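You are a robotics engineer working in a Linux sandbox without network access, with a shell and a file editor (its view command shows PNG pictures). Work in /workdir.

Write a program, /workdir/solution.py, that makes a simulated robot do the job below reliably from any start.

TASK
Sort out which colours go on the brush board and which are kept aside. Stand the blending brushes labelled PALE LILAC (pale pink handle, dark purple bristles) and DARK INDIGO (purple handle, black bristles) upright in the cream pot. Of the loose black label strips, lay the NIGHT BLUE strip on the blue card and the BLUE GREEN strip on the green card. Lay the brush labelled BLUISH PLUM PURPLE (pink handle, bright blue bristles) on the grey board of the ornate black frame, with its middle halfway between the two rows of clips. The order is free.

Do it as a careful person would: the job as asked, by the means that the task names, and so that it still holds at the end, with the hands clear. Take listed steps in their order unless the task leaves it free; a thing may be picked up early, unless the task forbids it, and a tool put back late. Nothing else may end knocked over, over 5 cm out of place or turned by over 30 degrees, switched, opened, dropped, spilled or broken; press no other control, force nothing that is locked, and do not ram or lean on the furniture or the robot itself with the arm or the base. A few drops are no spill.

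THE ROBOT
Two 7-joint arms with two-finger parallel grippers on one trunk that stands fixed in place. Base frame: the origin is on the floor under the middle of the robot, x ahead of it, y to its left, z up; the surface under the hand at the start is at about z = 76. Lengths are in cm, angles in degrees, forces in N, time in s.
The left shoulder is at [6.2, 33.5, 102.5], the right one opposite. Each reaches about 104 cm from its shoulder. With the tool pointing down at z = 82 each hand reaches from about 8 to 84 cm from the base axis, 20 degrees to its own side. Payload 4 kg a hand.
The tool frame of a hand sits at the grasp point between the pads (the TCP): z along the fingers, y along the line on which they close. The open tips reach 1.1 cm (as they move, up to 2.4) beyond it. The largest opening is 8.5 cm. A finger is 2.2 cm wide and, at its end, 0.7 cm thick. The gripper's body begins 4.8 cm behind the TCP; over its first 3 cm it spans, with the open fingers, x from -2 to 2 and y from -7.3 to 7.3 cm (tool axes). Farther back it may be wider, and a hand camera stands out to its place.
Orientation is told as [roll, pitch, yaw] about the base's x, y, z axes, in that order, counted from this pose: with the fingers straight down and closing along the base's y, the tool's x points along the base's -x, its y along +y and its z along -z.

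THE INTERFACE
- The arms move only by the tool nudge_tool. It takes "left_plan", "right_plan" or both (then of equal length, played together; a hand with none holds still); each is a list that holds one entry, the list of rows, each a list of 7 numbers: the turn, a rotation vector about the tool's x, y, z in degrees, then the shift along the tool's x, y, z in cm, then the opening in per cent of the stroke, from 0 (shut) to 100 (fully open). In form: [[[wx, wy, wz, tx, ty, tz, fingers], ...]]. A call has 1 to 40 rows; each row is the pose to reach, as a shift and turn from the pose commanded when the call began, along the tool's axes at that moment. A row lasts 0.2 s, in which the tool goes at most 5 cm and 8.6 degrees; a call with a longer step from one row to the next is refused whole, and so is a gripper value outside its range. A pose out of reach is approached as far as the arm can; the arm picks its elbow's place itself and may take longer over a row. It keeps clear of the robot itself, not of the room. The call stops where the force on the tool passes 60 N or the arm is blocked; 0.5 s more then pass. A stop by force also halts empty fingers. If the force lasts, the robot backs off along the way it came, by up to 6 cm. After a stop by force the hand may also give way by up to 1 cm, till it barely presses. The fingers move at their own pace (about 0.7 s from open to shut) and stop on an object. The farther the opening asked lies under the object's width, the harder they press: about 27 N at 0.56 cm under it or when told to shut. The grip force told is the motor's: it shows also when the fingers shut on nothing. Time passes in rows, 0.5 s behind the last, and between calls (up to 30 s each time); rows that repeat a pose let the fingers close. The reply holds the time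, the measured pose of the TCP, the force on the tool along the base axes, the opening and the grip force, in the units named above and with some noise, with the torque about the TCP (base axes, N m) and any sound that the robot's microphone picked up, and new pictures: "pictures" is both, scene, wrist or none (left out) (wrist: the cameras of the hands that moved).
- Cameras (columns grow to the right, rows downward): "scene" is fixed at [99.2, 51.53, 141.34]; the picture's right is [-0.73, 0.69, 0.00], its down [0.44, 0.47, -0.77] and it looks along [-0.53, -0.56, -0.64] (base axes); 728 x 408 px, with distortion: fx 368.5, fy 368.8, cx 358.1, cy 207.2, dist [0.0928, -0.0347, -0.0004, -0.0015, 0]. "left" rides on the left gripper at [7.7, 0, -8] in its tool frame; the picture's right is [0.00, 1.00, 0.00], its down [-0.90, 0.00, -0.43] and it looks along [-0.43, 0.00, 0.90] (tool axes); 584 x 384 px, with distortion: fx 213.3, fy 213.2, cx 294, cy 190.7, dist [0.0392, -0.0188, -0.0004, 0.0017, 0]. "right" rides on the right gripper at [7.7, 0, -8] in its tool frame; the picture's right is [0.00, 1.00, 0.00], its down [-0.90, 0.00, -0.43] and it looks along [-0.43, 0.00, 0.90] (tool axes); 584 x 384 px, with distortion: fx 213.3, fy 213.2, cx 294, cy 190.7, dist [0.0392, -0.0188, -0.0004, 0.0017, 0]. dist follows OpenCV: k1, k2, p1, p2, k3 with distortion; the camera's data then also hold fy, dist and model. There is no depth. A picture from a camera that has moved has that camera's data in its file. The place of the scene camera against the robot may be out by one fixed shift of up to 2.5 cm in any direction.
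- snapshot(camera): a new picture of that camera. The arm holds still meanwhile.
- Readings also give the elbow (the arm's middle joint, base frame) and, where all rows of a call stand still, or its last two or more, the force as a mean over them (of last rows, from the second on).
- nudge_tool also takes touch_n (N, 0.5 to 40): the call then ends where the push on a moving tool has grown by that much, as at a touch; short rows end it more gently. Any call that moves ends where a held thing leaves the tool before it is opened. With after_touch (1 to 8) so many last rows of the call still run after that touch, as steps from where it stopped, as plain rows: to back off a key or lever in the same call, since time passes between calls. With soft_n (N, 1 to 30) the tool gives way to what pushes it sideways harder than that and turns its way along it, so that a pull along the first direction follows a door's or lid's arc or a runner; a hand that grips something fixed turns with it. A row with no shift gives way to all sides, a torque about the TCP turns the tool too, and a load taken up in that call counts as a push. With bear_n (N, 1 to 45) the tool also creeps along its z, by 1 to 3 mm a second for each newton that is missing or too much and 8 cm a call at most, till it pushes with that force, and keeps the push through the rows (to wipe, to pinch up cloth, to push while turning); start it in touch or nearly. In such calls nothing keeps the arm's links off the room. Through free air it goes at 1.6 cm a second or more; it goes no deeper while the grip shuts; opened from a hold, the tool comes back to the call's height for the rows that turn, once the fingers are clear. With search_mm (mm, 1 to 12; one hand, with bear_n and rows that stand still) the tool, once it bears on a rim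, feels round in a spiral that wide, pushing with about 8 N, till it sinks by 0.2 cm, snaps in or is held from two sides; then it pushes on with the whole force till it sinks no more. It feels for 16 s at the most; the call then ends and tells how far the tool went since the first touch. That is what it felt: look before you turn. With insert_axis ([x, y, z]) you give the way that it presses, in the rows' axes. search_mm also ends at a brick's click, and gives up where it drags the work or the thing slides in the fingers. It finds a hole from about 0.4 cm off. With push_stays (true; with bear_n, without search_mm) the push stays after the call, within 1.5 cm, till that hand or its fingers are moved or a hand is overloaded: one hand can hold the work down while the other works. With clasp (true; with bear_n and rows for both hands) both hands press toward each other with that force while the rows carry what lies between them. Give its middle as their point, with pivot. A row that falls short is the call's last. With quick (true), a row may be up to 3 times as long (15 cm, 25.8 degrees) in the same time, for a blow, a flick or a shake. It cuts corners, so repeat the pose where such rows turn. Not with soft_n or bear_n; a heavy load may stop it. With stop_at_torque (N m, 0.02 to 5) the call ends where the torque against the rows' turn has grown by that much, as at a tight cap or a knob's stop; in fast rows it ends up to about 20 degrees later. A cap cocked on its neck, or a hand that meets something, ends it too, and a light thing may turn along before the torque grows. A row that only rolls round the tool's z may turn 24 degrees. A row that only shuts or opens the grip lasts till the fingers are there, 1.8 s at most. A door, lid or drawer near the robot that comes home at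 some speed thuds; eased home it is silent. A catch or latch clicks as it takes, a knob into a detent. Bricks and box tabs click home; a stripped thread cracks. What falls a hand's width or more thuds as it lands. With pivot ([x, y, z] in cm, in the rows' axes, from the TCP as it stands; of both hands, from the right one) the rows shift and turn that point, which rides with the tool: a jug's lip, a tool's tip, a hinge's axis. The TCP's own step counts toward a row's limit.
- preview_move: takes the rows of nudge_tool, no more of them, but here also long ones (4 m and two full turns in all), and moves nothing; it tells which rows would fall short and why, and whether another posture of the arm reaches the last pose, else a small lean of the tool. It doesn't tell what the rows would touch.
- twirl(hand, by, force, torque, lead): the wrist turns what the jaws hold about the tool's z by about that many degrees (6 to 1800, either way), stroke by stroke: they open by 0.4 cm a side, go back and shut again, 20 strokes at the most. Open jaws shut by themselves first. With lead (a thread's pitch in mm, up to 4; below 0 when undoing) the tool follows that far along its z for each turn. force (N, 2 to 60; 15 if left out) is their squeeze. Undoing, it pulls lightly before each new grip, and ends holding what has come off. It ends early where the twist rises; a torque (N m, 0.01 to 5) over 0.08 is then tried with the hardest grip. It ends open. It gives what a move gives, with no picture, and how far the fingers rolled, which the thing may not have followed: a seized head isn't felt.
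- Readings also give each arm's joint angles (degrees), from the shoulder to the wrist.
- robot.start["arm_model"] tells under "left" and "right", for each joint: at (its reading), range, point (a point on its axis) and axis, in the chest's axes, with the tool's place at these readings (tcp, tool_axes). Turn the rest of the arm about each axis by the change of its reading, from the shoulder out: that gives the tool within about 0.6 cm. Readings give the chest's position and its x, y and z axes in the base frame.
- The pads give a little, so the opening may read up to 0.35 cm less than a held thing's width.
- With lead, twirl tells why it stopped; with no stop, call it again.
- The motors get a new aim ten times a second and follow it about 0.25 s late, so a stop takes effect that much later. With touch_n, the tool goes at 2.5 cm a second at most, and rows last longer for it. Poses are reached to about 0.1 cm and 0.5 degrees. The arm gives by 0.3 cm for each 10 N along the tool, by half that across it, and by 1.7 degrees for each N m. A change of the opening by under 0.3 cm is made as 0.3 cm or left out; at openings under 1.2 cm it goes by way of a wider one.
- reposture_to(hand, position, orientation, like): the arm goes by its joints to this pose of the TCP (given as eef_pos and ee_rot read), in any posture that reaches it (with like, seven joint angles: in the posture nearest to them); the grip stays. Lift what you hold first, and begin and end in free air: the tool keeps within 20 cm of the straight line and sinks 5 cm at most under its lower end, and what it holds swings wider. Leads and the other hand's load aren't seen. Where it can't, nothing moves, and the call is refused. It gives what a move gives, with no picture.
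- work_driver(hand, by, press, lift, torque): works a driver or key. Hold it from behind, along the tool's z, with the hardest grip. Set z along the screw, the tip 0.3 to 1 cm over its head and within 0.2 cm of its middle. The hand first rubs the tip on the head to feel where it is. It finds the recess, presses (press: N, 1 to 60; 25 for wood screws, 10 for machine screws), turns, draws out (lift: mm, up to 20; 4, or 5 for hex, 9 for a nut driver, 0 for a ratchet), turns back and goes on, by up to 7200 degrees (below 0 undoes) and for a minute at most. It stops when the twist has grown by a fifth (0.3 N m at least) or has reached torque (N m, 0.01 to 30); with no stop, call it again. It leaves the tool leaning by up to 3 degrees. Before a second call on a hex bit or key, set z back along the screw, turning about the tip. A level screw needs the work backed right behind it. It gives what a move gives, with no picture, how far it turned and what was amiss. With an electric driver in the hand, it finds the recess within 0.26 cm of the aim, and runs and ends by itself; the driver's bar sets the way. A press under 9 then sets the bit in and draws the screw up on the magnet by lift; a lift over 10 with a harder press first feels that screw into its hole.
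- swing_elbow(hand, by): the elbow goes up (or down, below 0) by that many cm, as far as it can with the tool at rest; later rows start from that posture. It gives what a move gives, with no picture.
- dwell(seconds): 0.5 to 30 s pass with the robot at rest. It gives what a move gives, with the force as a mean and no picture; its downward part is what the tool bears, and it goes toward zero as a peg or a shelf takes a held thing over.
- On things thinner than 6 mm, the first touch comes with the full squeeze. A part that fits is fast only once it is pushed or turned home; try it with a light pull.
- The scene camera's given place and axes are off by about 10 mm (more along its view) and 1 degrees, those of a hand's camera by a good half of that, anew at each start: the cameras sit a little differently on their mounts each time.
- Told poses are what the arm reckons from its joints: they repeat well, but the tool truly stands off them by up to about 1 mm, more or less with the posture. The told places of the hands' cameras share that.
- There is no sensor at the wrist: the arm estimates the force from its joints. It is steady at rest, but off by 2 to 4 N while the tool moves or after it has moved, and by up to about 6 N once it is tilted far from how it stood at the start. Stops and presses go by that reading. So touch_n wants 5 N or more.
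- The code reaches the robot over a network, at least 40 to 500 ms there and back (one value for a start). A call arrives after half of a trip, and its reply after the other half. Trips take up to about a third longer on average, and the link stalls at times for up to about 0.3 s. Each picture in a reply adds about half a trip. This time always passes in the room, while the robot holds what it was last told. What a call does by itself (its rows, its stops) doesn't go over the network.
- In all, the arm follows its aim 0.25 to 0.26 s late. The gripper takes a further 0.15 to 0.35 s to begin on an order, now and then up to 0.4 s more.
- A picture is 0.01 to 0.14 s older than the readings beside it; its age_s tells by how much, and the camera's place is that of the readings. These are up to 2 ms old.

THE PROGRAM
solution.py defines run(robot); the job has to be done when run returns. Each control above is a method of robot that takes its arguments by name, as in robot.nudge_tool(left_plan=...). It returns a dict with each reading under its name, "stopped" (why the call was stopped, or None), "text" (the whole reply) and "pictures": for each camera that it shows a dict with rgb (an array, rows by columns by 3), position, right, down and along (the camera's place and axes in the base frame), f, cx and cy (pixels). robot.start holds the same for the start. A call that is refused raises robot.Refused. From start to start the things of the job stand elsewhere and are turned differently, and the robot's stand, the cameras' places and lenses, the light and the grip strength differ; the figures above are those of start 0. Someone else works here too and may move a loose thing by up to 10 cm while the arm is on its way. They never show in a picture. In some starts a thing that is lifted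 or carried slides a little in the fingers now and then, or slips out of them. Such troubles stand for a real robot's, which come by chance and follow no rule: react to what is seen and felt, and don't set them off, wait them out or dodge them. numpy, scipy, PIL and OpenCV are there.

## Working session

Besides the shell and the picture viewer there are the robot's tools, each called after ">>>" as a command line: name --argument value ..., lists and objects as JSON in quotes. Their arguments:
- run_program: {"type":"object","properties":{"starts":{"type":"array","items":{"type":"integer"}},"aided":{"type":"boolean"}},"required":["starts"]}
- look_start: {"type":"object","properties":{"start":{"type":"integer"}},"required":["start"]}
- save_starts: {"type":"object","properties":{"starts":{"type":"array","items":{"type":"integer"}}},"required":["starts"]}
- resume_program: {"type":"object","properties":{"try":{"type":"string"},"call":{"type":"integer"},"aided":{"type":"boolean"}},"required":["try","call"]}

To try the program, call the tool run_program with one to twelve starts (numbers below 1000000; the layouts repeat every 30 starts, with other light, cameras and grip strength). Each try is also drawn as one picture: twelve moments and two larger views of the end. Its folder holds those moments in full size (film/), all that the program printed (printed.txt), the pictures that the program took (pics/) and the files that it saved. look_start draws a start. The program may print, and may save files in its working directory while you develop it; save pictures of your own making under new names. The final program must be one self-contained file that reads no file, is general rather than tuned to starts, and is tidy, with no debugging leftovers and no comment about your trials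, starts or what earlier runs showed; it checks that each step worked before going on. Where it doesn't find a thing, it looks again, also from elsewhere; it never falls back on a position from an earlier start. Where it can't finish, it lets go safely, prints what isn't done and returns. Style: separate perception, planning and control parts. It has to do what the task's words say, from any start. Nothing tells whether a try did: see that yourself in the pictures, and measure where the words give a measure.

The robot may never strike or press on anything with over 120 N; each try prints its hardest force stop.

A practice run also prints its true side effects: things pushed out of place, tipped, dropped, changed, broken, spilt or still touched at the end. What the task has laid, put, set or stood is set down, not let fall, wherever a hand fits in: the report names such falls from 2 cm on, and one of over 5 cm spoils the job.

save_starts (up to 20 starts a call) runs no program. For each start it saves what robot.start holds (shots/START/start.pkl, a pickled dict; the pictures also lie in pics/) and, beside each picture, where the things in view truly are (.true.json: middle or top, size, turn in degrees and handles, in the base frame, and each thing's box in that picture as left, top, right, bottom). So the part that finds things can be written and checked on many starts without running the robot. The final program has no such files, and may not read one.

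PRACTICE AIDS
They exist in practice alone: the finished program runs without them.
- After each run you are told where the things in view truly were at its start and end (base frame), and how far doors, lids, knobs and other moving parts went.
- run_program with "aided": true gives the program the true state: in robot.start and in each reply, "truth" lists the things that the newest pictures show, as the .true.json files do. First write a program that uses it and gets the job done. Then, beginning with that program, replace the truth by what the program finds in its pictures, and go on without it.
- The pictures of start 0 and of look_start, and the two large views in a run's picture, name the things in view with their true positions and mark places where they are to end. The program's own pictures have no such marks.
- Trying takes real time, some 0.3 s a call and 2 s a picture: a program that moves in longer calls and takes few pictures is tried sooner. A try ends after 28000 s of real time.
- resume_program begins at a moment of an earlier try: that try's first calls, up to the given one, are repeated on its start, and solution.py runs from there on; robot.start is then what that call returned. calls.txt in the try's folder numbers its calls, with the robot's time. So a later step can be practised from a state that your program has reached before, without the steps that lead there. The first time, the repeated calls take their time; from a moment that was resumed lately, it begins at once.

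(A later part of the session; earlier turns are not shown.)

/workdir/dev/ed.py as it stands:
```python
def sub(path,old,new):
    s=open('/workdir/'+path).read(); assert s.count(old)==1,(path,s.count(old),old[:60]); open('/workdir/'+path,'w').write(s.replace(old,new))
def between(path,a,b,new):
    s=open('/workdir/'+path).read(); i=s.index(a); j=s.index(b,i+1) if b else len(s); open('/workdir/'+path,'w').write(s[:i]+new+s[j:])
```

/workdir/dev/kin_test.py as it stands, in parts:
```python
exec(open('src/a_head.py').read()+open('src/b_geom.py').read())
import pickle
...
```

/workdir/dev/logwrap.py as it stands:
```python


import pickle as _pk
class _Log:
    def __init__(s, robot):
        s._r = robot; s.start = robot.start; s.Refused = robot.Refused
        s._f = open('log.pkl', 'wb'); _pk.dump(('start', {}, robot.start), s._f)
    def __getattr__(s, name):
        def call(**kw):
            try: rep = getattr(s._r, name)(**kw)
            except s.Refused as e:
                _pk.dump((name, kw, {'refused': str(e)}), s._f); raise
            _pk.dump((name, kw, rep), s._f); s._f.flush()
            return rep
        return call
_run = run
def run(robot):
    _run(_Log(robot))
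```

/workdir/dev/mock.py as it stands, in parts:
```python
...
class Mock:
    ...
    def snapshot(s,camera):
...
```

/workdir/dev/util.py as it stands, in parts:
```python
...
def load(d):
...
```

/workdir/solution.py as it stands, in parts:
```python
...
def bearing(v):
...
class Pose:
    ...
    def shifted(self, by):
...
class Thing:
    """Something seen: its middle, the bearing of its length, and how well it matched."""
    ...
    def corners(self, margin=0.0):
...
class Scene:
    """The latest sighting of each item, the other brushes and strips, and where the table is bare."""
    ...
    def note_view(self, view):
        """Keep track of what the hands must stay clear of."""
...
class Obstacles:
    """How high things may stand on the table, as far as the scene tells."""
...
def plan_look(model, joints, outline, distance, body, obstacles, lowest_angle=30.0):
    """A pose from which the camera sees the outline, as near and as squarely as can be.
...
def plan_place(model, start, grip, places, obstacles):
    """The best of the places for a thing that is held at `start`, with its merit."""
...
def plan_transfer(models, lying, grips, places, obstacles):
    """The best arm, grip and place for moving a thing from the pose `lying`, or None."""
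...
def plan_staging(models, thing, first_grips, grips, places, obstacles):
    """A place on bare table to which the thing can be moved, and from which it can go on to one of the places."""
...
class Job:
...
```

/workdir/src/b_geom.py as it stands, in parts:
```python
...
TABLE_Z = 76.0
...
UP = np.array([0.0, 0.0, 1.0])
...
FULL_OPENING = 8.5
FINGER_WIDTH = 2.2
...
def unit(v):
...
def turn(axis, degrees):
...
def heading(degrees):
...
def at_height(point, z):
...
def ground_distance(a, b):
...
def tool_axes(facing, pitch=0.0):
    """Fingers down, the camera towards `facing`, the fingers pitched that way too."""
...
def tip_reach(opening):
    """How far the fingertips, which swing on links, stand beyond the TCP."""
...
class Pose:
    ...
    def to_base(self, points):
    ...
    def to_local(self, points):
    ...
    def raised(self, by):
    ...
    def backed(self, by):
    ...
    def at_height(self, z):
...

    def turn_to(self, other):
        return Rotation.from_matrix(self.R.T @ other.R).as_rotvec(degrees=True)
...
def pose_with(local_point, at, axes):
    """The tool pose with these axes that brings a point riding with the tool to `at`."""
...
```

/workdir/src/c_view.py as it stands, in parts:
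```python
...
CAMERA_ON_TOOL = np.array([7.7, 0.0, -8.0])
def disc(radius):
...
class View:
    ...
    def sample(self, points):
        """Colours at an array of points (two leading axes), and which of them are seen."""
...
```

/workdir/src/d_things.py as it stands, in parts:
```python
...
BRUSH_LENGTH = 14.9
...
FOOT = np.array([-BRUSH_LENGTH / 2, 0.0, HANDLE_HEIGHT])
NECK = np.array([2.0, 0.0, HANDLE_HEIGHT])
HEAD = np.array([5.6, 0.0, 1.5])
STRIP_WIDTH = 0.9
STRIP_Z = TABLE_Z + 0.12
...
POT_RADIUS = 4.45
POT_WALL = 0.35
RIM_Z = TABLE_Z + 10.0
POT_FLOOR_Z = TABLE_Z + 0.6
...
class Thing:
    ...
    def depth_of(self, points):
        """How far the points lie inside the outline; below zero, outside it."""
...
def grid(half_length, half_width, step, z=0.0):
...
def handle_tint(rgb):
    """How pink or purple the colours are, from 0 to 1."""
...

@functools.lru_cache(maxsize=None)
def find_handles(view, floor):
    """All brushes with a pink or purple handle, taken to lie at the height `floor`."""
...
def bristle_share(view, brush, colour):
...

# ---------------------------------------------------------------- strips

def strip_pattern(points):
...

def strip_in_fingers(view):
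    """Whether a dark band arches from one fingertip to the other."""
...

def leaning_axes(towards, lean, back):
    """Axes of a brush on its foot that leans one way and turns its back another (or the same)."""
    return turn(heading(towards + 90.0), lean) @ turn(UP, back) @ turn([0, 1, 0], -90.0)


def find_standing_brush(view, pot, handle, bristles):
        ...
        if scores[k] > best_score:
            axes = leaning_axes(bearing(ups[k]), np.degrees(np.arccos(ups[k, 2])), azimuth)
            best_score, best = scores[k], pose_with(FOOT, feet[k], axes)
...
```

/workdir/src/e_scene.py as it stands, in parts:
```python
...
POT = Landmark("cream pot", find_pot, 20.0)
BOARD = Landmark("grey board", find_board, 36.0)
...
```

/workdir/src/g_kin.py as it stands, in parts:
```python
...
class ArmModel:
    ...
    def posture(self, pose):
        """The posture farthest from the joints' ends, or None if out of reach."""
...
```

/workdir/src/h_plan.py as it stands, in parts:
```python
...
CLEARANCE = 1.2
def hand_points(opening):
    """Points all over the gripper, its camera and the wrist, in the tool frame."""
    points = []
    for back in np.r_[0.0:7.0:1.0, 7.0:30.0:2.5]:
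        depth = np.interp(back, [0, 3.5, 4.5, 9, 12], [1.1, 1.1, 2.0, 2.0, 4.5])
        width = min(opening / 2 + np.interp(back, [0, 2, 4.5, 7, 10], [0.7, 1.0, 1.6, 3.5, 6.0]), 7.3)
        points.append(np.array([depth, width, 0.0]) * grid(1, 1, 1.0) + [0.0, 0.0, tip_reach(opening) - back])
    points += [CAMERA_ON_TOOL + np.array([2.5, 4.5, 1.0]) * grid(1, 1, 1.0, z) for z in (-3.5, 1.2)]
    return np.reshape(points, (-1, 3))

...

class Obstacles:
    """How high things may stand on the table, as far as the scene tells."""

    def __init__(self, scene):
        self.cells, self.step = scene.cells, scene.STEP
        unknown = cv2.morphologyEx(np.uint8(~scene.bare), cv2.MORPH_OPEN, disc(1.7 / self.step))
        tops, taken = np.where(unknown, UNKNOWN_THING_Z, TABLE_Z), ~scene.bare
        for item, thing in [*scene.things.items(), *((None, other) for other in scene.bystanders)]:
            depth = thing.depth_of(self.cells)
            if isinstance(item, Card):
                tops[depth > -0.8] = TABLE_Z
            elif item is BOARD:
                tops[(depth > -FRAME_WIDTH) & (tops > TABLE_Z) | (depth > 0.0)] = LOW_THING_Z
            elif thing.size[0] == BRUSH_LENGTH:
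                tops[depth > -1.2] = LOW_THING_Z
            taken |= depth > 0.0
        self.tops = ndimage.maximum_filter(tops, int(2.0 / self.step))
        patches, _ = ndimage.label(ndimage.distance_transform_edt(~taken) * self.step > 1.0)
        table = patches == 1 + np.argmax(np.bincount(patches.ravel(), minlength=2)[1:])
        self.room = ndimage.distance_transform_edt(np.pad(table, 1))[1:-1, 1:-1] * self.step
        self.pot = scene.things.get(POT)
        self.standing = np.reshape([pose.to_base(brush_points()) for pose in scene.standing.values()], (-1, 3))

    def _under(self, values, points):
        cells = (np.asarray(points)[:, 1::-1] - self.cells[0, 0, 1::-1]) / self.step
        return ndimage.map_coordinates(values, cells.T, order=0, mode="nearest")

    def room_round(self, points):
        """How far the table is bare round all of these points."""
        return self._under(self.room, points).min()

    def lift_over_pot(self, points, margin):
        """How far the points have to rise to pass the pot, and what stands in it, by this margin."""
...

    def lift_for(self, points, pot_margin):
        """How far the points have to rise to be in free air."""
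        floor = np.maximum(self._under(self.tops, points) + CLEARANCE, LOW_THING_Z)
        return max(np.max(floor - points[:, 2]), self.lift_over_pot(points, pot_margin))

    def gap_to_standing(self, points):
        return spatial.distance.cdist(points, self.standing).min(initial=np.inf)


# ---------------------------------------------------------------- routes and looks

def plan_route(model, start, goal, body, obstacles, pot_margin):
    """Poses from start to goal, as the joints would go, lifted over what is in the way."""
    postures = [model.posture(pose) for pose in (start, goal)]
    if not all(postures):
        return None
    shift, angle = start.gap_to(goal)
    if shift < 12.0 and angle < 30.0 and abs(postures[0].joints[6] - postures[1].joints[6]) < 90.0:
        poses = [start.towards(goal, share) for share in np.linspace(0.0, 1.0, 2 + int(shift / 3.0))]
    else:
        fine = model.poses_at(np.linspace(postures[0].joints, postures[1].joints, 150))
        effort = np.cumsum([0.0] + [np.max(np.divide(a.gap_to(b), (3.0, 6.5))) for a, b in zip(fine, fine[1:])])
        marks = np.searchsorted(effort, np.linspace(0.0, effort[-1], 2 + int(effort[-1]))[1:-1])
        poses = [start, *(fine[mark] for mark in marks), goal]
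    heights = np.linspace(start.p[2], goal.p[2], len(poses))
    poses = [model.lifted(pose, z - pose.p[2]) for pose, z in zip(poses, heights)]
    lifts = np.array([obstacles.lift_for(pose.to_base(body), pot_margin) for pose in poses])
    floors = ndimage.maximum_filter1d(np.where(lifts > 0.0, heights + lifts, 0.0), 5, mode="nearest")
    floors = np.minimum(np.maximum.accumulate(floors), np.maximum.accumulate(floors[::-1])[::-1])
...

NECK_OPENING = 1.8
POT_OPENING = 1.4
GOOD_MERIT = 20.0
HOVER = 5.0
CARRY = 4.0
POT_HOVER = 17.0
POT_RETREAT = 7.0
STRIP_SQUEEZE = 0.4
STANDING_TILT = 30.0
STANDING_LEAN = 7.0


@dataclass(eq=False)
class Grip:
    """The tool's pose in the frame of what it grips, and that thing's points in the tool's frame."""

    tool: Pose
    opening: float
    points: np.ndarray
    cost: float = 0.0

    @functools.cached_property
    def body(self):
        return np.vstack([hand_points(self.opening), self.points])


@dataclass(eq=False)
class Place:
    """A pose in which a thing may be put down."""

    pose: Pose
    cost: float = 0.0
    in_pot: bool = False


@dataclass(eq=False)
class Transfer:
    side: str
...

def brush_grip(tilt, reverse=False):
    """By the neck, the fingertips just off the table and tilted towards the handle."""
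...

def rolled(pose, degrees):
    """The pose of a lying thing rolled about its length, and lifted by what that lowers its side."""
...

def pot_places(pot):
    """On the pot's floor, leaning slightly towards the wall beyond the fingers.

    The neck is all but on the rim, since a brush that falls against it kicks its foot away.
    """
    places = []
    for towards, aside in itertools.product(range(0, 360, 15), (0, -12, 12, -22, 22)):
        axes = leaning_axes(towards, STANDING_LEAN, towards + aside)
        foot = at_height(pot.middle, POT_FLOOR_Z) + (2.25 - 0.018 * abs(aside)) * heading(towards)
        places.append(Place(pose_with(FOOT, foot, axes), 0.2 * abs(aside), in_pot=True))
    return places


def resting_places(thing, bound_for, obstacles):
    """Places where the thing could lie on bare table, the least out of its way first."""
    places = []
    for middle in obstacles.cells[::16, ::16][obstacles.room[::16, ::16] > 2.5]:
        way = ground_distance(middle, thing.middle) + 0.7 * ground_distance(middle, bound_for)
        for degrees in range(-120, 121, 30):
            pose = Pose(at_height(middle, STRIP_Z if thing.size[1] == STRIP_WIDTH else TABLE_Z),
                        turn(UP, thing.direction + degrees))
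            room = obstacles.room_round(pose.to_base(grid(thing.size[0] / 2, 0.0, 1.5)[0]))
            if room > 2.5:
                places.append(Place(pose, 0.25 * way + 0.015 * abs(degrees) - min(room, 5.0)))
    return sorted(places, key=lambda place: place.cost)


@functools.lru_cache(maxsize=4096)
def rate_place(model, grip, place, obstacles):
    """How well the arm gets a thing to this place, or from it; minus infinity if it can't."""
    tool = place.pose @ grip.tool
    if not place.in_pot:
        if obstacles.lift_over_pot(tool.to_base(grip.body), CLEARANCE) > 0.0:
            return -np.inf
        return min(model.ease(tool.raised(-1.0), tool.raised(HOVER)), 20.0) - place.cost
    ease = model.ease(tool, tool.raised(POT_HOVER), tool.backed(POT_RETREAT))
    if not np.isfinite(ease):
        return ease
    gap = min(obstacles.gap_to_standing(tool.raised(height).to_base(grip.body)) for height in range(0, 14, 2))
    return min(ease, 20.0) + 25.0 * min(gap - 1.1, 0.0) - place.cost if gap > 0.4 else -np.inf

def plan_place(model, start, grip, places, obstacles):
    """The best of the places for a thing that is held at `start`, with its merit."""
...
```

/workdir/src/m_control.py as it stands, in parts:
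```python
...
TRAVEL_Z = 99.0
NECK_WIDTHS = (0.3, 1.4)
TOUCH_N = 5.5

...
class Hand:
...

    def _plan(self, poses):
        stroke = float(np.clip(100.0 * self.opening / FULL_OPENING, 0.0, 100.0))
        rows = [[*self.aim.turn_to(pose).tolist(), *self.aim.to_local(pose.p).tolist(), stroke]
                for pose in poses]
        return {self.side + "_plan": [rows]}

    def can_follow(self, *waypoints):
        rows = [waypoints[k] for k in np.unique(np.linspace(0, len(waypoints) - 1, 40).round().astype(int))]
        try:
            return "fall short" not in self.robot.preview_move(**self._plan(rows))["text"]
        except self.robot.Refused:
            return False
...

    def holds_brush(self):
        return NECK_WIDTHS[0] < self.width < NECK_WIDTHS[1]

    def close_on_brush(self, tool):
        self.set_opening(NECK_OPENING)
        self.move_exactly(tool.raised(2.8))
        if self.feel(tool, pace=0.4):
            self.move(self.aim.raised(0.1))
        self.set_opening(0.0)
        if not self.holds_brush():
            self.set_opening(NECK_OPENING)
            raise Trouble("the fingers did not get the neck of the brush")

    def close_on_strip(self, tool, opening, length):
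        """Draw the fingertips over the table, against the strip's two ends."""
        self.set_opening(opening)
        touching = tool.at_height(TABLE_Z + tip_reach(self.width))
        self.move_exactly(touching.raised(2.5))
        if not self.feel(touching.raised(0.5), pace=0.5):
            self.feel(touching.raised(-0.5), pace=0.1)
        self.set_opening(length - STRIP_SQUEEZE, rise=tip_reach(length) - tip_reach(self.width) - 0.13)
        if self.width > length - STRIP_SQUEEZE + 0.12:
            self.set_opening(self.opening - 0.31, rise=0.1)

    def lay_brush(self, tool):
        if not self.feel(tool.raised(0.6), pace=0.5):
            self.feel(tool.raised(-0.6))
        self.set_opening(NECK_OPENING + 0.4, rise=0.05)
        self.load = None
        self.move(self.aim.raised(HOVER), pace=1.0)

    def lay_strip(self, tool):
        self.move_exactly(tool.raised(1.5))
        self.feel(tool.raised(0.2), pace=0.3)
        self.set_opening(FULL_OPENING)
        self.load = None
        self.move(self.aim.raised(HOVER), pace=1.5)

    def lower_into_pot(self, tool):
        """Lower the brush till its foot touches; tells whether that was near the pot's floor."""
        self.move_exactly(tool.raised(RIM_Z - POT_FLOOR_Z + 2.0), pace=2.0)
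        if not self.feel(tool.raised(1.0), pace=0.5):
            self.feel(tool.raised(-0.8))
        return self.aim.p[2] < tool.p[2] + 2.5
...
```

```bash
cd /workdir && mkdir -p old && cp -r src old/src_v1 && python3 - <<'E'
exec(open('dev/ed.py').read())
# ---- planning
sub('src/h_plan.py','''    points = []
    for back in np.r_[0.0:7.0:1.0, 7.0:30.0:2.5]:
        depth = np.interp(back, [0, 3.5, 4.5, 9, 12], [1.1, 1.1, 2.0, 2.0, 4.5])
        width = min(opening / 2 + np.interp(back, [0, 2, 4.5, 7, 10], [0.7, 1.0, 1.6, 3.5, 6.0]), 7.3)
        points.append(np.array([depth, width, 0.0]) * grid(1, 1, 1.0) + [0.0, 0.0, tip_reach(opening) - back])
    points += [CAMERA_ON_TOOL + np.array([2.5, 4.5, 1.0]) * grid(1, 1, 1.0, z) for z in (-3.5, 1.2)]
''','''    points = []
    for back in np.r_[0.0:7.0:1.0, 7.0:30.0:2.5]:
        depth = np.interp(back, [0, 3.5, 4.5, 9, 12], [1.1, 1.1, 2.0, 2.0, 4.5])
        width = min(opening / 2 + np.interp(back, [0, 2, 4.5, 7, 10], [0.7, 1.0, 1.6, 3.5, 6.0]), 7.3)
        points.append([depth, width / 3, 1.0] * grid(1, 3, 1.0, tip_reach(opening) - back))
    points += [CAMERA_ON_TOOL + [2.5, 1.5, 1.0] * grid(1, 3, 1.0, z) for z in (-3.5, 1.2)]
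''')
between('src/h_plan.py','class Obstacles','    def _under','''class Obstacles:
    """How high things may stand on the table, as far as the scene tells, but for the item in hand."""

    def __init__(self, scene, in_hand=None):
        self.cells, self.step = scene.cells, scene.STEP
        taken = ~scene.bare
        if in_hand in scene.things:
            taken &= scene.things[in_hand].depth_of(self.cells) < -1.0
        unknown = cv2.morphologyEx(np.uint8(taken), cv2.MORPH_OPEN, disc(1.7 / self.step))
        tops = np.where(unknown, UNKNOWN_THING_Z, TABLE_Z)
        others = [(item, thing) for item, thing in scene.things.items() if item != in_hand]
        others.sort(key=lambda entry: not isinstance(entry[0], Card))
        for item, thing in others + [(None, thing) for thing in scene.bystanders]:
            depth = thing.depth_of(self.cells)
            if isinstance(item, Card):
                tops[depth > -0.8] = TABLE_Z
            elif item is BOARD:
                tops[(depth > -FRAME_WIDTH) & (tops > TABLE_Z) | (depth > 0.0)] = LOW_THING_Z
            elif thing.size[0] == BRUSH_LENGTH:
                tops[depth > -1.2] = LOW_THING_Z
            taken |= depth > 0.0
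        self.tops = ndimage.maximum_filter(tops, int(2.0 / self.step))
        patches, _ = ndimage.label(ndimage.distance_transform_edt(~taken) * self.step > 1.0)
        table = patches == 1 + np.argmax(np.bincount(patches.ravel(), minlength=2)[1:])
        self.room = ndimage.distance_transform_edt(np.pad(table, 1))[1:-1, 1:-1] * self.step
        self.pot = scene.things.get(POT)
        self.standing = np.reshape([pose.to_base(brush_points()) for pose in scene.standing.values()], (-1, 3))

''')
between('src/h_plan.py','    def lift_over_pot','# ---------------------------------------------------------------- routes','''    def lift_for(self, points, pot_margin):
        """How far the points have to rise to be in free air, passing the pot and its brushes by this margin."""
        floor = np.maximum(self._under(self.tops, points) + CLEARANCE, LOW_THING_Z)
        if self.pot:
            top, radius = (RIM_Z + 6.0, POT_RADIUS + 2.5) if len(self.standing) else (RIM_Z, POT_RADIUS)
            floor[self._from_pot_axis(points) < radius + pot_margin] = top + 2 * CLEARANCE
        return max(np.max(floor - points[:, 2]), 0.0)

    def are_above_things(self, points):
        return bool(np.all(points[:, 2] > self._under(self.tops, points)))

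    def gap_to_pot(self, points):
        if not self.pot:
            return np.inf
        return np.maximum(self._from_pot_axis(points) - POT_RADIUS, points[:, 2] - RIM_Z).min()

    def gap_to_standing(self, points):
        """How near the points pass the brushes in the pot when they come down from above."""
        gaps = points[:, None] - self.standing
        gaps[..., 2] = np.maximum(gaps[..., 2], 0.0)
        return np.linalg.norm(gaps, axis=2).min(initial=np.inf)


''')
sub('src/h_plan.py','''    def room_round(self''','''    def _from_pot_axis(self, points):
        return np.linalg.norm(points[:, :2] - self.pot.middle[:2], axis=1)

    def room_round(self''')
sub('src/h_plan.py','''        poses = [start, *(fine[mark] for mark in marks), goal]
''','''        poses = [start, *(fine[mark] for mark in marks), goal]
        if start.R[:, 2] @ goal.R[:, 2] > 0.9:
            steady = map(Pose.pointed, poses, np.linspace(start.R[:, 2], goal.R[:, 2], len(poses)))
            poses = [better if model.posture(better) else pose for pose, better in zip(poses, steady)]
''')
sub('src/b_geom.py','''    def turn_to(self''','''    def pointed(self, along):
        """The pose turned by the least angle that lays its z along a nearby direction."""
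        axis = np.cross(self.R[:, 2], unit(along))
        return Pose(self.p, Rotation.from_quat([*axis, 1.0 + self.R[:, 2] @ unit(along)]).as_matrix() @ self.R)

    def turn_to(self''')
between('src/h_plan.py','NECK_OPENING = 1.8','@dataclass(eq=False)\nclass Place','''GOOD_MERIT = 20.0
HOVER = 5.0
CARRY = 4.0
POT_ENTRY = RIM_Z - POT_FLOOR_Z + 2.5
POT_RETREAT = 5.0
STRIP_SQUEEZE = 0.4
STANDING_TILT = 55.0
STANDING_LEAN = 9.0


@dataclass(eq=False)
class Grip:
    """A way to hold a thing."""

    tool: Pose  # in the thing's frame
    points: np.ndarray  # of the thing, in the tool's frame
    width: float  # of the thing between the pads
    opening: float  # with which the fingers come and go
    needs_room: bool = False  # whether the fingers too, not only the gripper's body, must be well clear of all else
    cost: float = 0.0

    @functools.cached_property
    def hand(self):
        return hand_points(self.opening)

    @functools.cached_property
    def bulk(self):
        return self.hand if self.needs_room else self.hand[self.hand[:, 2] < tip_reach(self.opening) - 6.9]

    @functools.cached_property
    def body(self):
        return np.vstack([self.hand, self.points])


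''')
between('src/h_plan.py','def brush_grip','def rolled','''def tool_on_brush(along, tilt, reverse):
    """Across the brush with the fingertips just off the table, tilted towards the foot.

    The camera is on the side of the head or, in reverse, on that of the foot.
    """
    axes = tool_axes(0.0, -tilt) @ turn(UP, 180.0 * reverse)
    height = 0.1 + FINGER_WIDTH / 2 * abs(np.sin(np.radians(tilt)))
    return pose_with(tip_reach(1.0) * UP, [along, 0.0, height], axes)


def laying_grips():
    """By the neck, where the fingers fit in between brushes that lie side by side."""
    grips = []
    for tilt, reverse in [*itertools.product((0, -7, 7, -14, 14, -21), (False, True)), (-45, False), (30, True)]:
        tool = tool_on_brush(NECK[0] - max(0.1 + 0.025 * tilt, 0.0), tilt, reverse)
        grips.append(Grip(tool, tool.to_local(brush_points()), 0.75, 1.8, cost=0.4 * abs(tilt) + 8.0 * reverse))
    return grips


def standing_grips():
    """By the head and from beyond it, so that the hand stays outside the pot."""
    tool = tool_on_brush(HEAD[0] - 0.8, STANDING_TILT, reverse=True)
    return [Grip(tool, tool.to_local(brush_points()), 2.5, 4.0, needs_room=True)]


def strip_grips(strip):
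    """By its two ends: it arches a little and springs flat again, where a pinch would crease it."""
    width, opening = strip.size[0] - STRIP_SQUEEZE, min(strip.size[0] + 0.9, FULL_OPENING)
    tools = [pose_with(tip_reach(width) * UP, (TABLE_Z - STRIP_Z) * UP, tool_axes(facing)) for facing in (90.0, -90.0)]
    return [Grip(tool, tool.to_local(strip_points(strip)), width, opening) for tool in tools]


''')
between('src/h_plan.py','def pot_places','def plan_place','''def pot_places(pot):
    """On the pot's floor with the neck at the rim and the bristles outward, whose weight keeps it there."""
    foot_radius = POT_RADIUS - POT_WALL - 0.5 - (RIM_Z - POT_FLOOR_Z) * np.tan(np.radians(STANDING_LEAN))
    floor = at_height(pot.middle, POT_FLOOR_Z)
    return [Place(pose_with(FOOT, floor + foot_radius * heading(towards), leaning_axes(towards, STANDING_LEAN)),
                  in_pot=True) for towards in range(0, 360, 10)]


def resting_places(thing, bound_for, obstacles):
    """Places where the thing could lie on bare table, the least out of its way first."""
    places = []
    for middle in obstacles.cells[::16, ::16][obstacles.room[::16, ::16] > 2.5]:
        way = ground_distance(middle, thing.middle) + 0.5 * ground_distance(middle, bound_for)
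        for degrees in range(-150, 181, 30):
            pose = Pose(at_height(middle, STRIP_Z if thing.size[1] == STRIP_WIDTH else TABLE_Z),
                        turn(UP, thing.direction + degrees))
            room = obstacles.room_round(pose.to_base(grid(thing.size[0] / 2, 0.0, 1.5)[0]))
            if room > 2.5:
                places.append(Place(pose, 0.25 * way + 0.01 * abs(degrees) - min(room, 5.0)))
    return sorted(places, key=lambda place: place.cost)


@functools.lru_cache(maxsize=4096)
def rate_place(model, grip, place, obstacles):
    """How well the arm gets a thing to this place, or from it; minus infinity if it can't."""
    tool = place.pose @ grip.tool
    if place.in_pot:
        poses = tool, tool.raised(POT_ENTRY + 6.0), tool.backed(POT_RETREAT)
        gap = obstacles.gap_to_standing(tool.to_base(grip.body))
    elif obstacles.are_above_things(tool.to_base(grip.bulk)):
        poses, hand = (tool.raised(-1.0), tool.raised(HOVER)), tool.to_base(grip.hand)
        gap = obstacles.gap_to_pot(hand)
        gap = min(gap, obstacles.gap_to_standing(hand)) if gap < 9.0 else gap
    else:
        return -np.inf
    return min(model.ease(*poses), 20.0) + 8.0 * min(gap - 2.0, 0.0) - place.cost if gap > 0.4 else -np.inf


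''')
sub('src/d_things.py','''def leaning_axes(towards, lean, back):
    """Axes of a brush on its foot that leans one way and turns its back another (or the same)."""
    return turn(heading(towards + 90.0), lean) @ turn(UP, back) @ turn([0, 1, 0], -90.0)
''','''def leaning_axes(towards, lean):
    """Axes of a brush on its foot that leans the way its bristles face."""
    return turn(UP, towards + 180.0) @ turn([0, 1, 0], -90.0 - lean)
''')
sub('src/d_things.py','np.degrees(np.arccos(ups[k, 2])), azimuth)','np.degrees(np.arccos(ups[k, 2])))')
between('src/d_things.py','def strip_in_fingers','@functools.lru_cache(maxsize=None)\ndef lettering','')
sub('src/d_things.py','''# ---------------------------------------------------------------- strips
''','''def brush_is_there(view, brush, bristles):
    """Whether neck and bristles show where they should, for a view in which the fingers hide the rest."""
    neck = handle_tint(view.sample(brush.pose.to_base(grid(1.0, 0.3, 0.1) + NECK))[0])
    return neck.mean() > 0.25 and bristle_share(view, brush, bristles) > 0.4


# ---------------------------------------------------------------- strips
''')
E
sed -n 70,200p dev/mock.py; cat dev/ev_read.py
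```

```text
    t=R.W.get(n)
    if t is None or (R.held and R.held[0]==n): return None
    return t if v.sees(t.middle if n=='grey board' else t.corners(-1.3 if n=='cream pot' else 0)) else None
fit_mount=lambda v:I
find_handles=lambda v,f:[t for n in R.W if (t:=vis(v,n)) and t.size[1]==2.6]
find_strips=lambda v:[t for n in R.W if (t:=vis(v,n)) and t.size[1]==.9]
BN={i.bristles:i.name for i in STEPS if isinstance(i,Brush)}
find_brush=lambda v,f,h,b:vis(v,BN[b])
find_card=lambda v,c:vis(v,'blue card' if c is CARD_BLUE else 'green card')
find_pot=lambda v:vis(v,'cream pot')
Landmark.find=lambda s,v,sc:vis(v,s.name)
reads_as=lambda v,s,t:.7 if coincide(s,R.W[t],.5) else .2
card_is_there=pot_is_there=lambda *a:True
strip_in_fingers=lambda v:bool(R.held)
find_standing_brush=lambda v,p,h,b:R.stand.get(BN[b])
has_handle=lambda *a:False
def _nv(s,v):
    s.bare[:]=(s.cells[...,0]>21)&(s.cells[...,1]>-59)&(s.cells[...,0]<75)&((s.cells[...,1]<40)|(s.cells[...,0]<48))
    for n,t in R.W.items(): s.bare&=t.depth_of(s.cells)<0
Scene.note_view=_nv
def one(n):
    global R,print
    R=Mock(n%30); out=[]; t0=time.time()
    print=lambda s:out.append(s) if not s.startswith('done') else None
    run(R); del print
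    return f'{n} t={R.t:.0f} snaps={R.snaps} cpu={time.time()-t0:.0f} '+' '.join(k for k,_ in itertools.groupby(R.notes))+' '+'; '.join(dict.fromkeys(out))
if __name__=='__main__':
    from multiprocessing import Pool
    for r in Pool(2).imap(one,map(int,sys.argv[1:])): print(r,flush=True)
exec(open('/workdir/dev/util.py').read())
NAMES={(65.8,-33.6):'NIGHT',(61.2,-30.6):'BLUEG',(49.2,-28.7):'LIGHT',(52.4,-30.2):'RUST',(55.2,-29.1):'BERRY',(51,-15):'BRIGHT'}
D=[]
for run in sys.argv[1:]:
    V,T=views_of(run); off=np.array(T[0]['centre'])-[62.5,-2.9,77.2]
    for i,(s,v,_) in enumerate(V):
        for x in find_strips(v):
            n=[n for k,n in NAMES.items() if ground_distance(x.middle-off,k)<1]; d=v.camera.to_local(x.middle)[2]
            if d<34: D.append((n[0] if n else 'other',d,v,x,run[-2:],i))
def report():
  for lo,hi in((0,15),(15,21),(21,27),(27,34)):
    print(lo,hi)
    for text,n in(('NIGHT BLUE','NIGHT'),('BLUE GREEN','BLUEG')):
        R=[(reads_as(v,x,text),m) for m,d,v,x,*_ in D if lo<=d<hi]
        print('  ',n,'pos',np.round(sorted(r for r,m in R if m==n),2)[:12],'neg',[(round(r,2),m) for r,m in sorted(R)[::-1] if m!=n][:4])
report()
```

```bash
cd /workdir && python3 - <<'E'
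exec(open('dev/ed.py').read())
sub('src/m_control.py','NECK_WIDTHS = (0.3, 1.4)\n','')
between('src/m_control.py','    def _plan(self','    def can_follow','''    def _plan(self, poses):
        """Rows for these poses; turns run on past half a turn rather than jump back."""
        stroke = float(np.clip(100.0 * self.opening / FULL_OPENING, 0.0, 100.0))
        rows, turned = [], np.zeros(3)
        for pose in poses:
            shortest = self.aim.turn_to(pose)
            turned = shortest - 360.0 * unit(shortest) if np.linalg.norm(shortest - turned) > 180.0 else shortest
            rows.append([*turned.tolist(), *self.aim.to_local(pose.p).tolist(), stroke])
        return {self.side + "_plan": [rows]}

''')
between('src/m_control.py','    def holds_brush',None,'''    def close_on_brush(self, tool):
        self.move_exactly(tool.raised(2.8))
        if self.feel(tool, pace=0.4):
            self.move(self.aim.raised(0.1))
        self.set_opening(0.0)

    def close_on_strip(self, tool, width):
        """Draw the fingertips over the table, against the strip's two ends."""
        touching = tool.at_height(TABLE_Z + tip_reach(self.width))
        self.move_exactly(touching.raised(2.5))
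        if not self.feel(touching.raised(0.5), pace=0.5):
            self.feel(touching.raised(-0.5), pace=0.1)
        self.set_opening(width, rise=tip_reach(width + STRIP_SQUEEZE) - tip_reach(self.width) - 0.13)
        if self.width > width + 0.12:
            self.set_opening(width - 0.31, rise=0.1)

    def lay_brush(self, tool):
        if not self.feel(tool.raised(0.6), pace=0.5):
            self.feel(tool.raised(-0.6))
        self.set_opening(self.width + 1.5, rise=0.05)
        self.load = None
        self.move(self.aim.raised(HOVER), pace=1.0)

    def lay_strip(self, tool):
        self.move_exactly(tool.raised(1.5))
        self.feel(tool.raised(0.2), pace=0.3)
        self.set_opening(FULL_OPENING)
        self.load = None
        self.move(self.aim.raised(HOVER), pace=1.5)

    def lower_into_pot(self, tool):
        """Lower the brush, bring it to the rim and set it down; tells whether it got to the floor."""
        if not self.feel(self.aim.at_height(tool.p[2] + 0.8), pace=0.5):
            self.move_exactly(tool.raised(0.8), pace=0.4)
            self.feel(tool.raised(-0.8), pace=0.1)
        return self.aim.p[2] < tool.p[2] + 2.5

    def leave_standing(self):
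        self.set_opening(self.load.opening)
        self.load = None
        self.move(self.aim.backed(POT_RETREAT), pace=0.8)
''')
E
cat > dev/e7.py <<'E'


def run(robot):
    rd = dict(robot.start)
    hands = {s: Hand(robot, rd, s) for s in ("right", "left")}
    models = {s: h.model for s, h in hands.items()}
    scene = Scene(); c = scene.cells
    scene.bare[:] = (c[..., 0] > 21) & (c[..., 0] < 52) & (c[..., 1] > -10) & (c[..., 1] < 50)
    def truth(): return robot.snapshot(camera="scene")["truth"]
    T = robot.start["truth"]
    thing = lambda t: Thing(at_height(t["centre"], 76), t["yaw"], (BRUSH_LENGTH, 2.6))
    potof = lambda T: Thing(at_height([t for t in T if t["name"] == "brush pot"][0]["centre"], RIM_Z), 0, (8.9, 8.9))
    scene.things[POT] = potof(T)
    def obs():
        o = Obstacles(scene); o.tops = np.minimum(o.tops, LOW_THING_Z); return o
    def near(p): return min((t for t in rd["truth"] if t["name"] == "blending brush"), key=lambda t: np.linalg.norm(np.array(t["centre"]) - p))
    rng = np.random.default_rng(1)
    for t in (T[2], T[0]):
        b = thing(t); o = obs(); places = pot_places(scene.things[POT])
        stage = plan_staging(models, b, laying_grips(), standing_grips(), places, o)
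        pl = plan_transfer(models, b.pose, laying_grips(), [stage], o)
        def use(side):
            for h in hands.values():
                if h.side != side: h.park(o)
            return hands[side]
        def pick(h, b, g):
            for _ in range(2):
                tool = b.pose @ g.tool; h.set_opening(g.opening); h.travel(tool.raised(HOVER), o, then=[tool]); b = thing(near(b.middle))
            h.look(); h.close_on_brush(tool); h.load = g; h.look(); h.move(tool.raised(CARRY), pace=.8); truth()
        h = use(pl.side); pick(h, b, pl.grip)
        tool = stage.pose @ pl.grip.tool; h.travel(tool.raised(CARRY), o, then=[tool]); h.lay_brush(tool)
        b = thing(near(stage.pose.p)); pl = plan_transfer(models, b.pose, standing_grips(), places, o)
        h = use(pl.side); pick(h, b, pl.grip); print("width", h.width, pl.side, pl.merit, near(b.middle))
        for k in range(2):
            scene.things[POT] = pot = potof(rd["truth"]); o = obs()
            _, place = plan_place(h.model, h.aim, h.load, pot_places(pot), o)
            tool = place.pose @ h.load.tool; out = heading(bearing(place.pose.R[:, 0]))
            h.travel(tool.raised(POT_ENTRY).shifted(-1.5 * out), o, then=[tool])
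        h.look(); truth()
        def say(tag):
            t = near(place.pose.p); p = potof(rd["truth"]).middle
            print(tag, np.round((np.array(t["centre"]) - p) @ turn(UP, bearing(out)), 1), t["yaw"], t["tilt"], t["foot_top_z"], "pot", p[:2], "dz", round(h.pose.p[2] - tool.p[2], 2), h.width)
        print("towards", bearing(out)); h.lower_into_pot(tool); say("down"); h.look(); truth()
        g = h.load
        h.set_opening(g.opening); say("free")
        for gap in (0.0, 0.2, 0.4, -0.2, 0.7):
            h.set_opening(0.0); at = h.aim; h.move(at.raised(0.6), at.raised(0.6).shifted(-gap * out), pace=.3, settle=1); h.feel(h.aim.raised(-1.4), pace=.1); say(f" gap{gap}")
            h.set_opening(g.opening); say("   free"); h.move(at, pace=.3)
        h.leave_standing(); say("left"); scene.standing[t["yaw"]] = place.pose; o = obs()
        h.travel(plan_look(h.model, h.joints, pot.corners(.5), 20, h.body, o), o); h.set_opening(8.5); h.look(); truth()
E
cat src/[a-m]*.py dev/e7.py dev/logwrap.py > solution.py
cat > dev/t4.py <<'E'
exec(open('/workdir/dev/mock.py').read().split("if __name__")[0])
for n in range(0,30,2):
    R=Mock(n); j=Job(R); j.scene.note_view(None); j.scene.things[POT]=R.W['cream pot']; o=j.obstacles
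    g=standing_grips()[0]
    print(n,R.W['cream pot'].middle[:2],*[s[0]+':'+''.join('.' if not np.isfinite(r:=rate_place(m,g,p,o)) else str(int(max(0,min(r/2,9)))) for p in pot_places(R.W['cream pot'])) for s,m in j.models.items()])
print(g.tool.to_base(g.hand)[:,2].min())
E
python3 dev/t4.py
```

```text
0 [40.9 18. ] r:...............29999.998789999996... l:....36999984.........79999520.......
2 [30.5 11.9] r:..............0699........269999994. l:.147999962.............97410........
4 [27.7 25.8] r:.................6999....889999998.. l:.1245799963..............9864210....
6 [38.6 24.5] r:................29999999999999995... l:....258999951........159999630......
8 [32.1 14.6] r:...............4999....322489999981. l:..25899984.............99630........
10 [40.  23.3] r:................49999999999999993... l:....148999962........269998520......
12 [34.3 36.9] r:...................7999999999995.... l:.....135899974..........259997420...
14 [32.5 33. ] r:..................69999999999999.... l:....135799974...........479985310...
16 [33.7 16.4] r:...............3999....54469999996.. l:..147999962............997410.......
18 [29.5  4.8] r:.............1599..........269999961 l:.25999995.............9730..........
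20 [27.1 13.4] r:...............499........1489999970 l:135899974...............7420........
22 [34.9 32.2] r:..................79999999999999.... l:....035899984..........259997420....
24 [26.4 30.1] r:..................9999...999999996.. l:..2346799852.............797642100..
26 [44.5 34.5] r:...................99999999999...... l:......048999973........59999730.....
28 [32.1 14. ] r:..............05999....212489999982. l:..35899984.............99630........
0.19964561380927703
```

>>> run_program --starts '[20,25]' --aided true

```text
start 20: the program crashed; ended at 70 s after 39 calls; force stops 0; side effects: none; picture: runs/015_start20/film.png
truly, at the start (base frame, cm): blending brush middle [62.5, 2.1, 77.2], turned 9.0 degrees; brush pot middle [27.1, 13.4, 81.0], turned 25.0 degrees; blending brush middle [62.2, -12.9, 77.2], turned 4.0 degrees; label strip middle [65.8, -28.6, 76.1], its own corners [[66.3, -25.3, 76.3], [64.5, -31.6, 76.3], [65.3, -31.9, 76.3], [67.1, -25.6, 76.3]], 100% lying open; blank card middle [39.2, -5.9, 76.0], turned 0.0 degrees; label strip middle [61.2, -25.6, 76.1], its own corners [[59.1, -22.5, 76.1], [62.5, -29.2, 76.1], [63.3, -28.7, 76.1], [59.9, -22.1, 76.1]], 100% lying open; blank card middle [27.2, -33.5, 76.0], turned 99.0 degrees; blending brush middle [62.6, -7.3, 77.2], turned 1.0 degrees; board middle top [79.5, 24.0, 76.9], turned -90.0 degrees; label strip middle [49.2, -23.7, 76.0], its own corners [[49.5, -20.0, 76.1], [48.0, -27.2, 76.1], [48.9, -27.4, 76.1], [50.4, -20.2, 76.1]], 100% lying open; label strip middle [52.4, -25.2, 76.1], its own corners [[51.5, -21.8, 76.2], [52.4, -28.7, 76.2], [53.3, -28.6, 76.2], [52.4, -21.7, 76.2]], 100% lying open; label strip middle [55.2, -24.1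, 76.1], its own corners [[55.3, -20.6, 76.2], [54.2, -27.5, 76.3], [55.1, -27.6, 76.3], [56.2, -20.7, 76.2]], 100% lying open; loose clip tongue middle [55.7, -36.7, 77.1], turned to -0.0 degrees (shut 0.0, open 28.0); loose clip tongue middle [53.0, -39.8, 77.1], turned to -0.0 degrees (shut 0.0, open 28.0); adhesive clip middle [55.7, -36.8, 76.5], turned -78.0 degrees; adhesive clip middle [53.1, -39.8, 76.5], turned -10.0 degrees
truly, at the end (base frame, cm): blending brush middle [62.5, 2.1, 77.2], turned 9.0 degrees; brush pot middle [27.1, 13.4, 81.0], turned 25.0 degrees; blending brush middle [39.0, 1.4, 77.2], turned -26.0 degrees; label strip middle [65.8, -28.6, 76.1], its own corners [[66.3, -25.3, 76.3], [64.5, -31.6, 76.3], [65.3, -31.9, 76.3], [67.1, -25.6, 76.3]], 100% lying open; blank card middle [39.2, -5.9, 76.0], turned 1.0 degrees; label strip middle [61.2, -25.6, 76.1], its own corners [[59.1, -22.5, 76.1], [62.5, -29.2, 76.1], [63.3, -28.7, 76.1], [59.9, -22.1, 76.1]], 100% lying open; blank card middle [27.2, -33.5, 76.0], turned 99.0 degrees; blending brush middle [62.6, -7.3, 77.2], turned 1.0 degrees; board middle top [79.5, 24.0, 76.9], turned -90.0 degrees; label strip middle [51.0, -10.0, 76.0], its own corners [[49.7, -6.5, 76.1], [51.5, -13.8, 76.1], [52.3, -13.5, 76.1], [50.5, -6.3, 76.1]], 100% lying open; blending brush middle [62.8, -4.4, 77.2], turned -1.0 degrees; blending brush middle [63.7, -1.0, 77.2], turned -5.0 degrees; blending brush middle [62.9, -10.3, 77.2], turned 5.0 degrees; label strip middle [49.2, -23.7, 76.0], its own corners [[49.5, -20.0, 76.1], [48.0, -27.2, 76.1], [48.9, -27.4, 76.1], [50.4, -20.2, 76.1]], 100% lying open; label strip middle [52.4, -25.2, 76.1], its own corners [[51.5, -21.8, 76.2], [52.4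, -28.7, 76.2], [53.3, -28.6, 76.2], [52.4, -21.7, 76.2]], 100% lying open; label strip middle [55.2, -24.1, 76.1], its own corners [[55.3, -20.6, 76.2], [54.2, -27.5, 76.3], [55.1, -27.6, 76.3], [56.2, -20.7, 76.2]], 100% lying open
truly, parts that move: loose clip tongue turns from 0 (shut) to 28 (open) degrees: -0 at the start, -0 to -0 on the way, -0 at the end; loose clip tongue turns from 0 (shut) to 28 (open) degrees: -0 at the start, -0 to -0 on the way, -0 at the end; loose clip tongue turns from 0 (shut) to 28 (open) degrees: -0 at the start, -0 to -0 on the way, -0 at the end
width 2.56 right 36.0707347715543 {'name': 'blending brush', 'centre': [38.9, 1.6, 77.7], 'size': [14.9, 2.6, 2.4], 'yaw': -26.0, 'tilt': 9, 'foot_top_z': [75.6, 79.9]}
Traceback (most recent call last):
  File "solution.py", line 1520, in run
    _run(_Log(robot))
    ~~~~^^^^^^^^^^^^^
  File "solution.py", line 1490, in run
    h.travel(tool.raised(POT_ENTRY).shifted(-1.5 * out), o, then=[tool])
    ~~~~~~~~^^^^^^^^^^^^^^^^^^^^^^^^^^^^^^^^^^^^^^^^^^^^^^^^^^^^^^^^^^^^
  File "solution.py", line 1392, in travel
    self.move_exactly(*route, pace=3.5 if self.load else 4.8)
    ~~~~~~~~~~~~~~~~~^^^^^^^^^^^^^^^^^^^^^^^^^^^^^^^^^^^^^^^^
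  File "solution.py", line 1353, in move_exactly
    self.move(*waypoints, pace=pace, settle=1)
    ~~~~~~~~~^^^^^^^^^^^^^^^^^^^^^^^^^^^^^^^^^
  File "solution.py", line 1349, in move
    raise Trouble(stopped)
<run_path>.Trouble: stopped in row 1 (right hand): the held thing left the tool; the commanded pose is now the measured one

start 25: the program crashed; ended at 48 s after 27 calls; force stops 0; side effects: none; picture: runs/015_start25/film.png
truly, at the start (base frame, cm): blending brush middle [62.5, -2.9, 77.2], turned 9.0 degrees; brush pot middle [36.0, 5.2, 81.0], turned 126.0 degrees; blending brush middle [62.2, -17.9, 77.2], turned 4.0 degrees; label strip middle [65.8, -33.6, 76.1], its own corners [[66.3, -30.3, 76.3], [64.5, -36.6, 76.3], [65.3, -36.9, 76.3], [67.1, -30.6, 76.3]], 100% lying open; blank card middle [36.0, -7.0, 76.0], turned -90.0 degrees; label strip middle [61.2, -30.6, 76.1], its own corners [[59.1, -27.5, 76.1], [62.5, -34.1, 76.1], [63.3, -33.7, 76.1], [59.9, -27.1, 76.1]], 100% lying open; blank card middle [27.8, -26.1, 76.0], turned 50.0 degrees; blending brush middle [62.6, -12.3, 77.2], turned 1.0 degrees; board middle top [79.5, 19.0, 76.9], turned -90.0 degrees; label strip middle [49.2, -28.7, 76.0], its own corners [[49.5, -25.0, 76.1], [48.0, -32.2, 76.1], [48.9, -32.4, 76.1], [50.4, -25.2, 76.1]], 100% lying open; label strip middle [51.0, -15.0, 76.0], its own corners [[49.7, -11.5, 76.1], [51.5, -18.7, 76.1], [52.3, -18.5, 76.1], [50.5, -11.3, 76.1]], 100% lying open; label strip middle [52.4, -30.2, 76.1], its own corners [[51.5, -26.8, 76.2], [52.4, -33.7, 76.2], [53.3, -33.6, 76.2], [52.4, -26.7, 76.2]], 100% lying open; label strip middle [55.2, -29.1, 76.1], its own corners [[55.3, -25.6, 76.2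], [54.2, -32.5, 76.3], [55.1, -32.6, 76.3], [56.2, -25.7, 76.2]], 100% lying open; loose clip tongue middle [55.7, -41.7, 77.1], turned to -0.0 degrees (shut 0.0, open 28.0); loose clip tongue middle [53.0, -44.8, 77.1], turned to -0.0 degrees (shut 0.0, open 28.0); adhesive clip middle [55.7, -41.8, 76.5], turned -78.0 degrees
truly, at the end (base frame, cm): blending brush middle [62.5, -2.9, 77.2], turned 9.0 degrees; brush pot middle [36.0, 5.2, 81.0], turned 126.0 degrees; blending brush middle [38.0, 18.0, 77.2], turned 154.0 degrees; label strip middle [65.8, -33.6, 76.1], its own corners [[66.3, -30.3, 76.3], [64.5, -36.6, 76.3], [65.3, -36.9, 76.3], [67.1, -30.6, 76.3]], 100% lying open; blank card middle [36.0, -7.0, 76.0], turned -90.0 degrees; label strip middle [61.2, -30.6, 76.1], its own corners [[59.1, -27.5, 76.1], [62.5, -34.1, 76.1], [63.3, -33.7, 76.1], [59.9, -27.1, 76.1]], 100% lying open; blank card middle [27.8, -26.1, 76.0], turned 50.0 degrees; blending brush middle [62.6, -12.3, 77.2], turned 1.0 degrees; board middle top [79.5, 19.0, 76.9], turned -90.0 degrees; blending brush middle [67.9, 13.1, 78.1], turned 2.0 degrees; blending brush middle [67.2, 9.6, 78.1], turned -1.0 degrees; second lower clip tongue middle [70.5, 24.5, 77.6], turned to -0.0 degrees (shut 0.0, open 28.0); first lower clip tongue middle [70.4, 28.4, 77.6], turned to -0.0 degrees (shut 0.0, open 28.0); blank card middle [60.0, 66.5, 76.0], turned -86.0 degrees; label strip middle [51.0, -15.0, 76.0], its own corners [[49.7, -11.5, 76.1], [51.5, -18.7, 76.1], [52.3, -18.5, 76.1], [50.5, -11.3, 76.1]], 100% lying open
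truly, parts that move: loose clip tongue turns from 0 (shut) to 28 (open) degrees: -0 at the start, -0 to -0 on the way, -0 at the end; loose clip tongue turns from 0 (shut) to 28 (open) degrees: -0 at the start, -0 to -0 on the way, -0 at the end; loose clip tongue turns from 0 (shut) to 28 (open) degrees: -0 at the start, -0 to -0 on the way, -0 at the end; second lower clip tongue turns from 0 (shut) to 28 (open) degrees: -0 at the start, -0 to -0 on the way, -0 at the end; first lower clip tongue turns from 0 (shut) to 28 (open) degrees: -0 at the start, -0 to -0 on the way, -0 at the end
Traceback (most recent call last):
  File "solution.py", line 1302, in _call
    reply = control(**arguments)
  File "solution.py", line 1512, in call
    try: rep = getattr(s._r, name)(**kw)
               ~~~~~~~~~~~~~~~~~~~^^^^^^
Refused: it found no way there; nothing moved

The above exception was the direct cause of the following exception:

Traceback (most recent call last):
  File "solution.py", line 1520, in run
    _run(_Log(robot))
    ~~~~^^^^^^^^^^^^^
  File "solution.py", line 1485, in run
    h = use(pl.side); pick(h, b, pl.grip); print("width", h.width, pl.side, pl.merit, near(b.middle))
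                      ~~~~^^^^^^^^^^^^^^^
  File "solution.py", line 1480, in pick
    tool = b.pose @ g.tool; h.set_opening(g.opening); h.travel(tool.raised(HOVER), o, then=[tool]); b = thing(near(b.middle))
                                                      ~~~~~~~~^^^^^^^^^^^^^^^^^^^^^^^^^^^^^^^^^^^^
  File "solution.py", line 1395, in travel
    self.reposture(self.model.lifted(goal, max(TRAVEL_Z - goal.to_base(self.body)[:, 2].min(), 0.0)))
    ~~~~~~~~~~~~~~^^^^^^^^^^^^^^^^^^^^^^^^^^^^^^^^^^^^^^^^^^^^^^^^^^^^^^^^^^^^^^^^^^^^^^^^^^^^^^^^^^^
  File "solution.py", line 1382, in reposture
    reply = self._call(self.robot.reposture_to, hand=self.side, position=pose.p.tolist(),
  File "solution.py", line 1304, in _call
    raise Trouble(f"the {self.side} arm refused a move: {refusal}") from refusal
<run_path>.Trouble: the right arm refused a move: it found no way there; nothing moved
```

```bash
cd /workdir && python3 dev/lg.py runs/015_start20 22 | cut -c1-200; python3 dev/lg.py runs/015_start25 18 | cut -c1-260; python3 dev/hist.py runs/015_start20 blending 25; ls runs/015_start20/pics/*.png | tail -3 | xargs python3 mont.py 3 1.0
```

```text
22 nudge r 43.5 [39.7, 1.21, 83.59] [  0   0 154] F 1.1 w 2.31 [ 40  37  -9  97   7  46 -78] 
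23 nudge r 45.6 [39.7, 1.21, 83.56] [  0   0 154] F 1.3 w 3.99 [ 40  37  -9  97   7  46 -78] 
24 preview every row is in reach
25 nudge r 51.8 [42.65, -0.48, 83.43] [-30  38 -65] F -0.1 w 3.99 [  0  76 -62  62  19  88  78] 
26 nudge r 54.0 [44.07, -0.9, 83.35] [  0  55 -26] F -1.0 w 3.99 [ -3  85 -72  57  22  93 107] 
27 nudge r 55.7 [44.07, -0.9, 83.35] [  0  55 -26] F -1.1 w 3.99 [ -3  85 -72  57  22  93 107] 
28 preview every row is in reach
29 nudge r 57.5 [44.07, -0.9, 83.36] [  0  55 -26] F -1.0 w 3.99 [ -3  85 -72  57  22  93 107] 
30 snap right
31 nudge r 59.3 [44.07, -0.99, 81.15] [  0  55 -26] F 0.9 w 3.99 [ -3  86 -71  57  23  92 109] 
32 nudge r 60.5 [44.12, -0.82, 81.17] [  0  55 -26] F 0.4 w 3.99 [ -3  86 -71  56  23  92 109] 
33 nudge r 62.8 [44.15, -0.76, 78.4] [  0  55 -26] F -0.1 w 3.99 [ -2  89 -70  55  24  91 110] 
34 nudge r 65.3 [44.14, -0.77, 78.38] [  0  55 -26] F 0.0 w 2.56 [ -2  89 -70  56  24  91 110] 
35 snap right
36 nudge r 67.7 [44.1, -0.81, 82.45] [  0  55 -26] F -1.7 w 2.56 [ -3  86 -72  57  23  93 108] 
37 snap scene
38 preview every row is in reach
39 nudge r 69.6 [43.58, -0.65, 82.66] [ -2  54 -27] F 1.0 w 0.0 [ -2  85 -71  57  23  94 107] stopped in row 1 (right hand): the held thing left the tool; the commanded pose is now the measured one
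18 nudge r 35.0 [36.36, 18.84, 82.52] [  0   0 -26] F -1.3 w 0.76 [ 39  60 -49  67  44  70  68] 
19 nudge r 37.1 [36.3, 18.83, 79.04] [  0   0 -26] F 1.1 w 0.76 [ 39  63 -47  69  45  66  67] 
20 nudge r 39.2 [36.33, 18.85, 78.52] [  0   0 -26] F 3.0 w 0.76 [ 39  63 -47  69  46  66  67] stopped in row 7 (right hand): TOUCH
21 nudge r 41.3 [36.33, 18.85, 78.52] [  0   0 -26] F 2.7 w 2.28 [ 39  63 -47  69  46  66  67] 
22 nudge r 43.0 [36.29, 18.82, 83.6] [  0   0 -26] F 0.7 w 2.28 [ 39  59 -48  67  43  71  68] 
23 nudge r 45.0 [36.28, 18.81, 83.62] [  0   0 -26] F 0.7 w 4.0 [ 39  59 -48  67  43  71  68] 
24 preview right hand would fall short: row 24, 25, 26, 27, 28, 29, 30, 31, 32, 33 (row 24: the arm would meet the other arm; short by 0.3 cm and 6.0 degrees; no clear posture reaches the last pose from here; it
25 preview every row is in reach
26 nudge r 47.4 [36.33, 18.81, 101.25] [  0   0 -26] F 0.3 w 4.0 [ 42  51 -52  48  38  94  76] 
27 reposture_to REFUSED it found no way there; nothing moved
36 r 67.7 [44.1, -0.81, 82.45] 2.56 | [38.9, 1.6, 77.7] -26.0 9 [14.9, 2.6, 2.4]
39 r 69.6 [43.58, -0.65, 82.66] 0.0 | [39.0, 1.4, 77.2] -26.0 0 [14.9, 2.6, 2.4]
```

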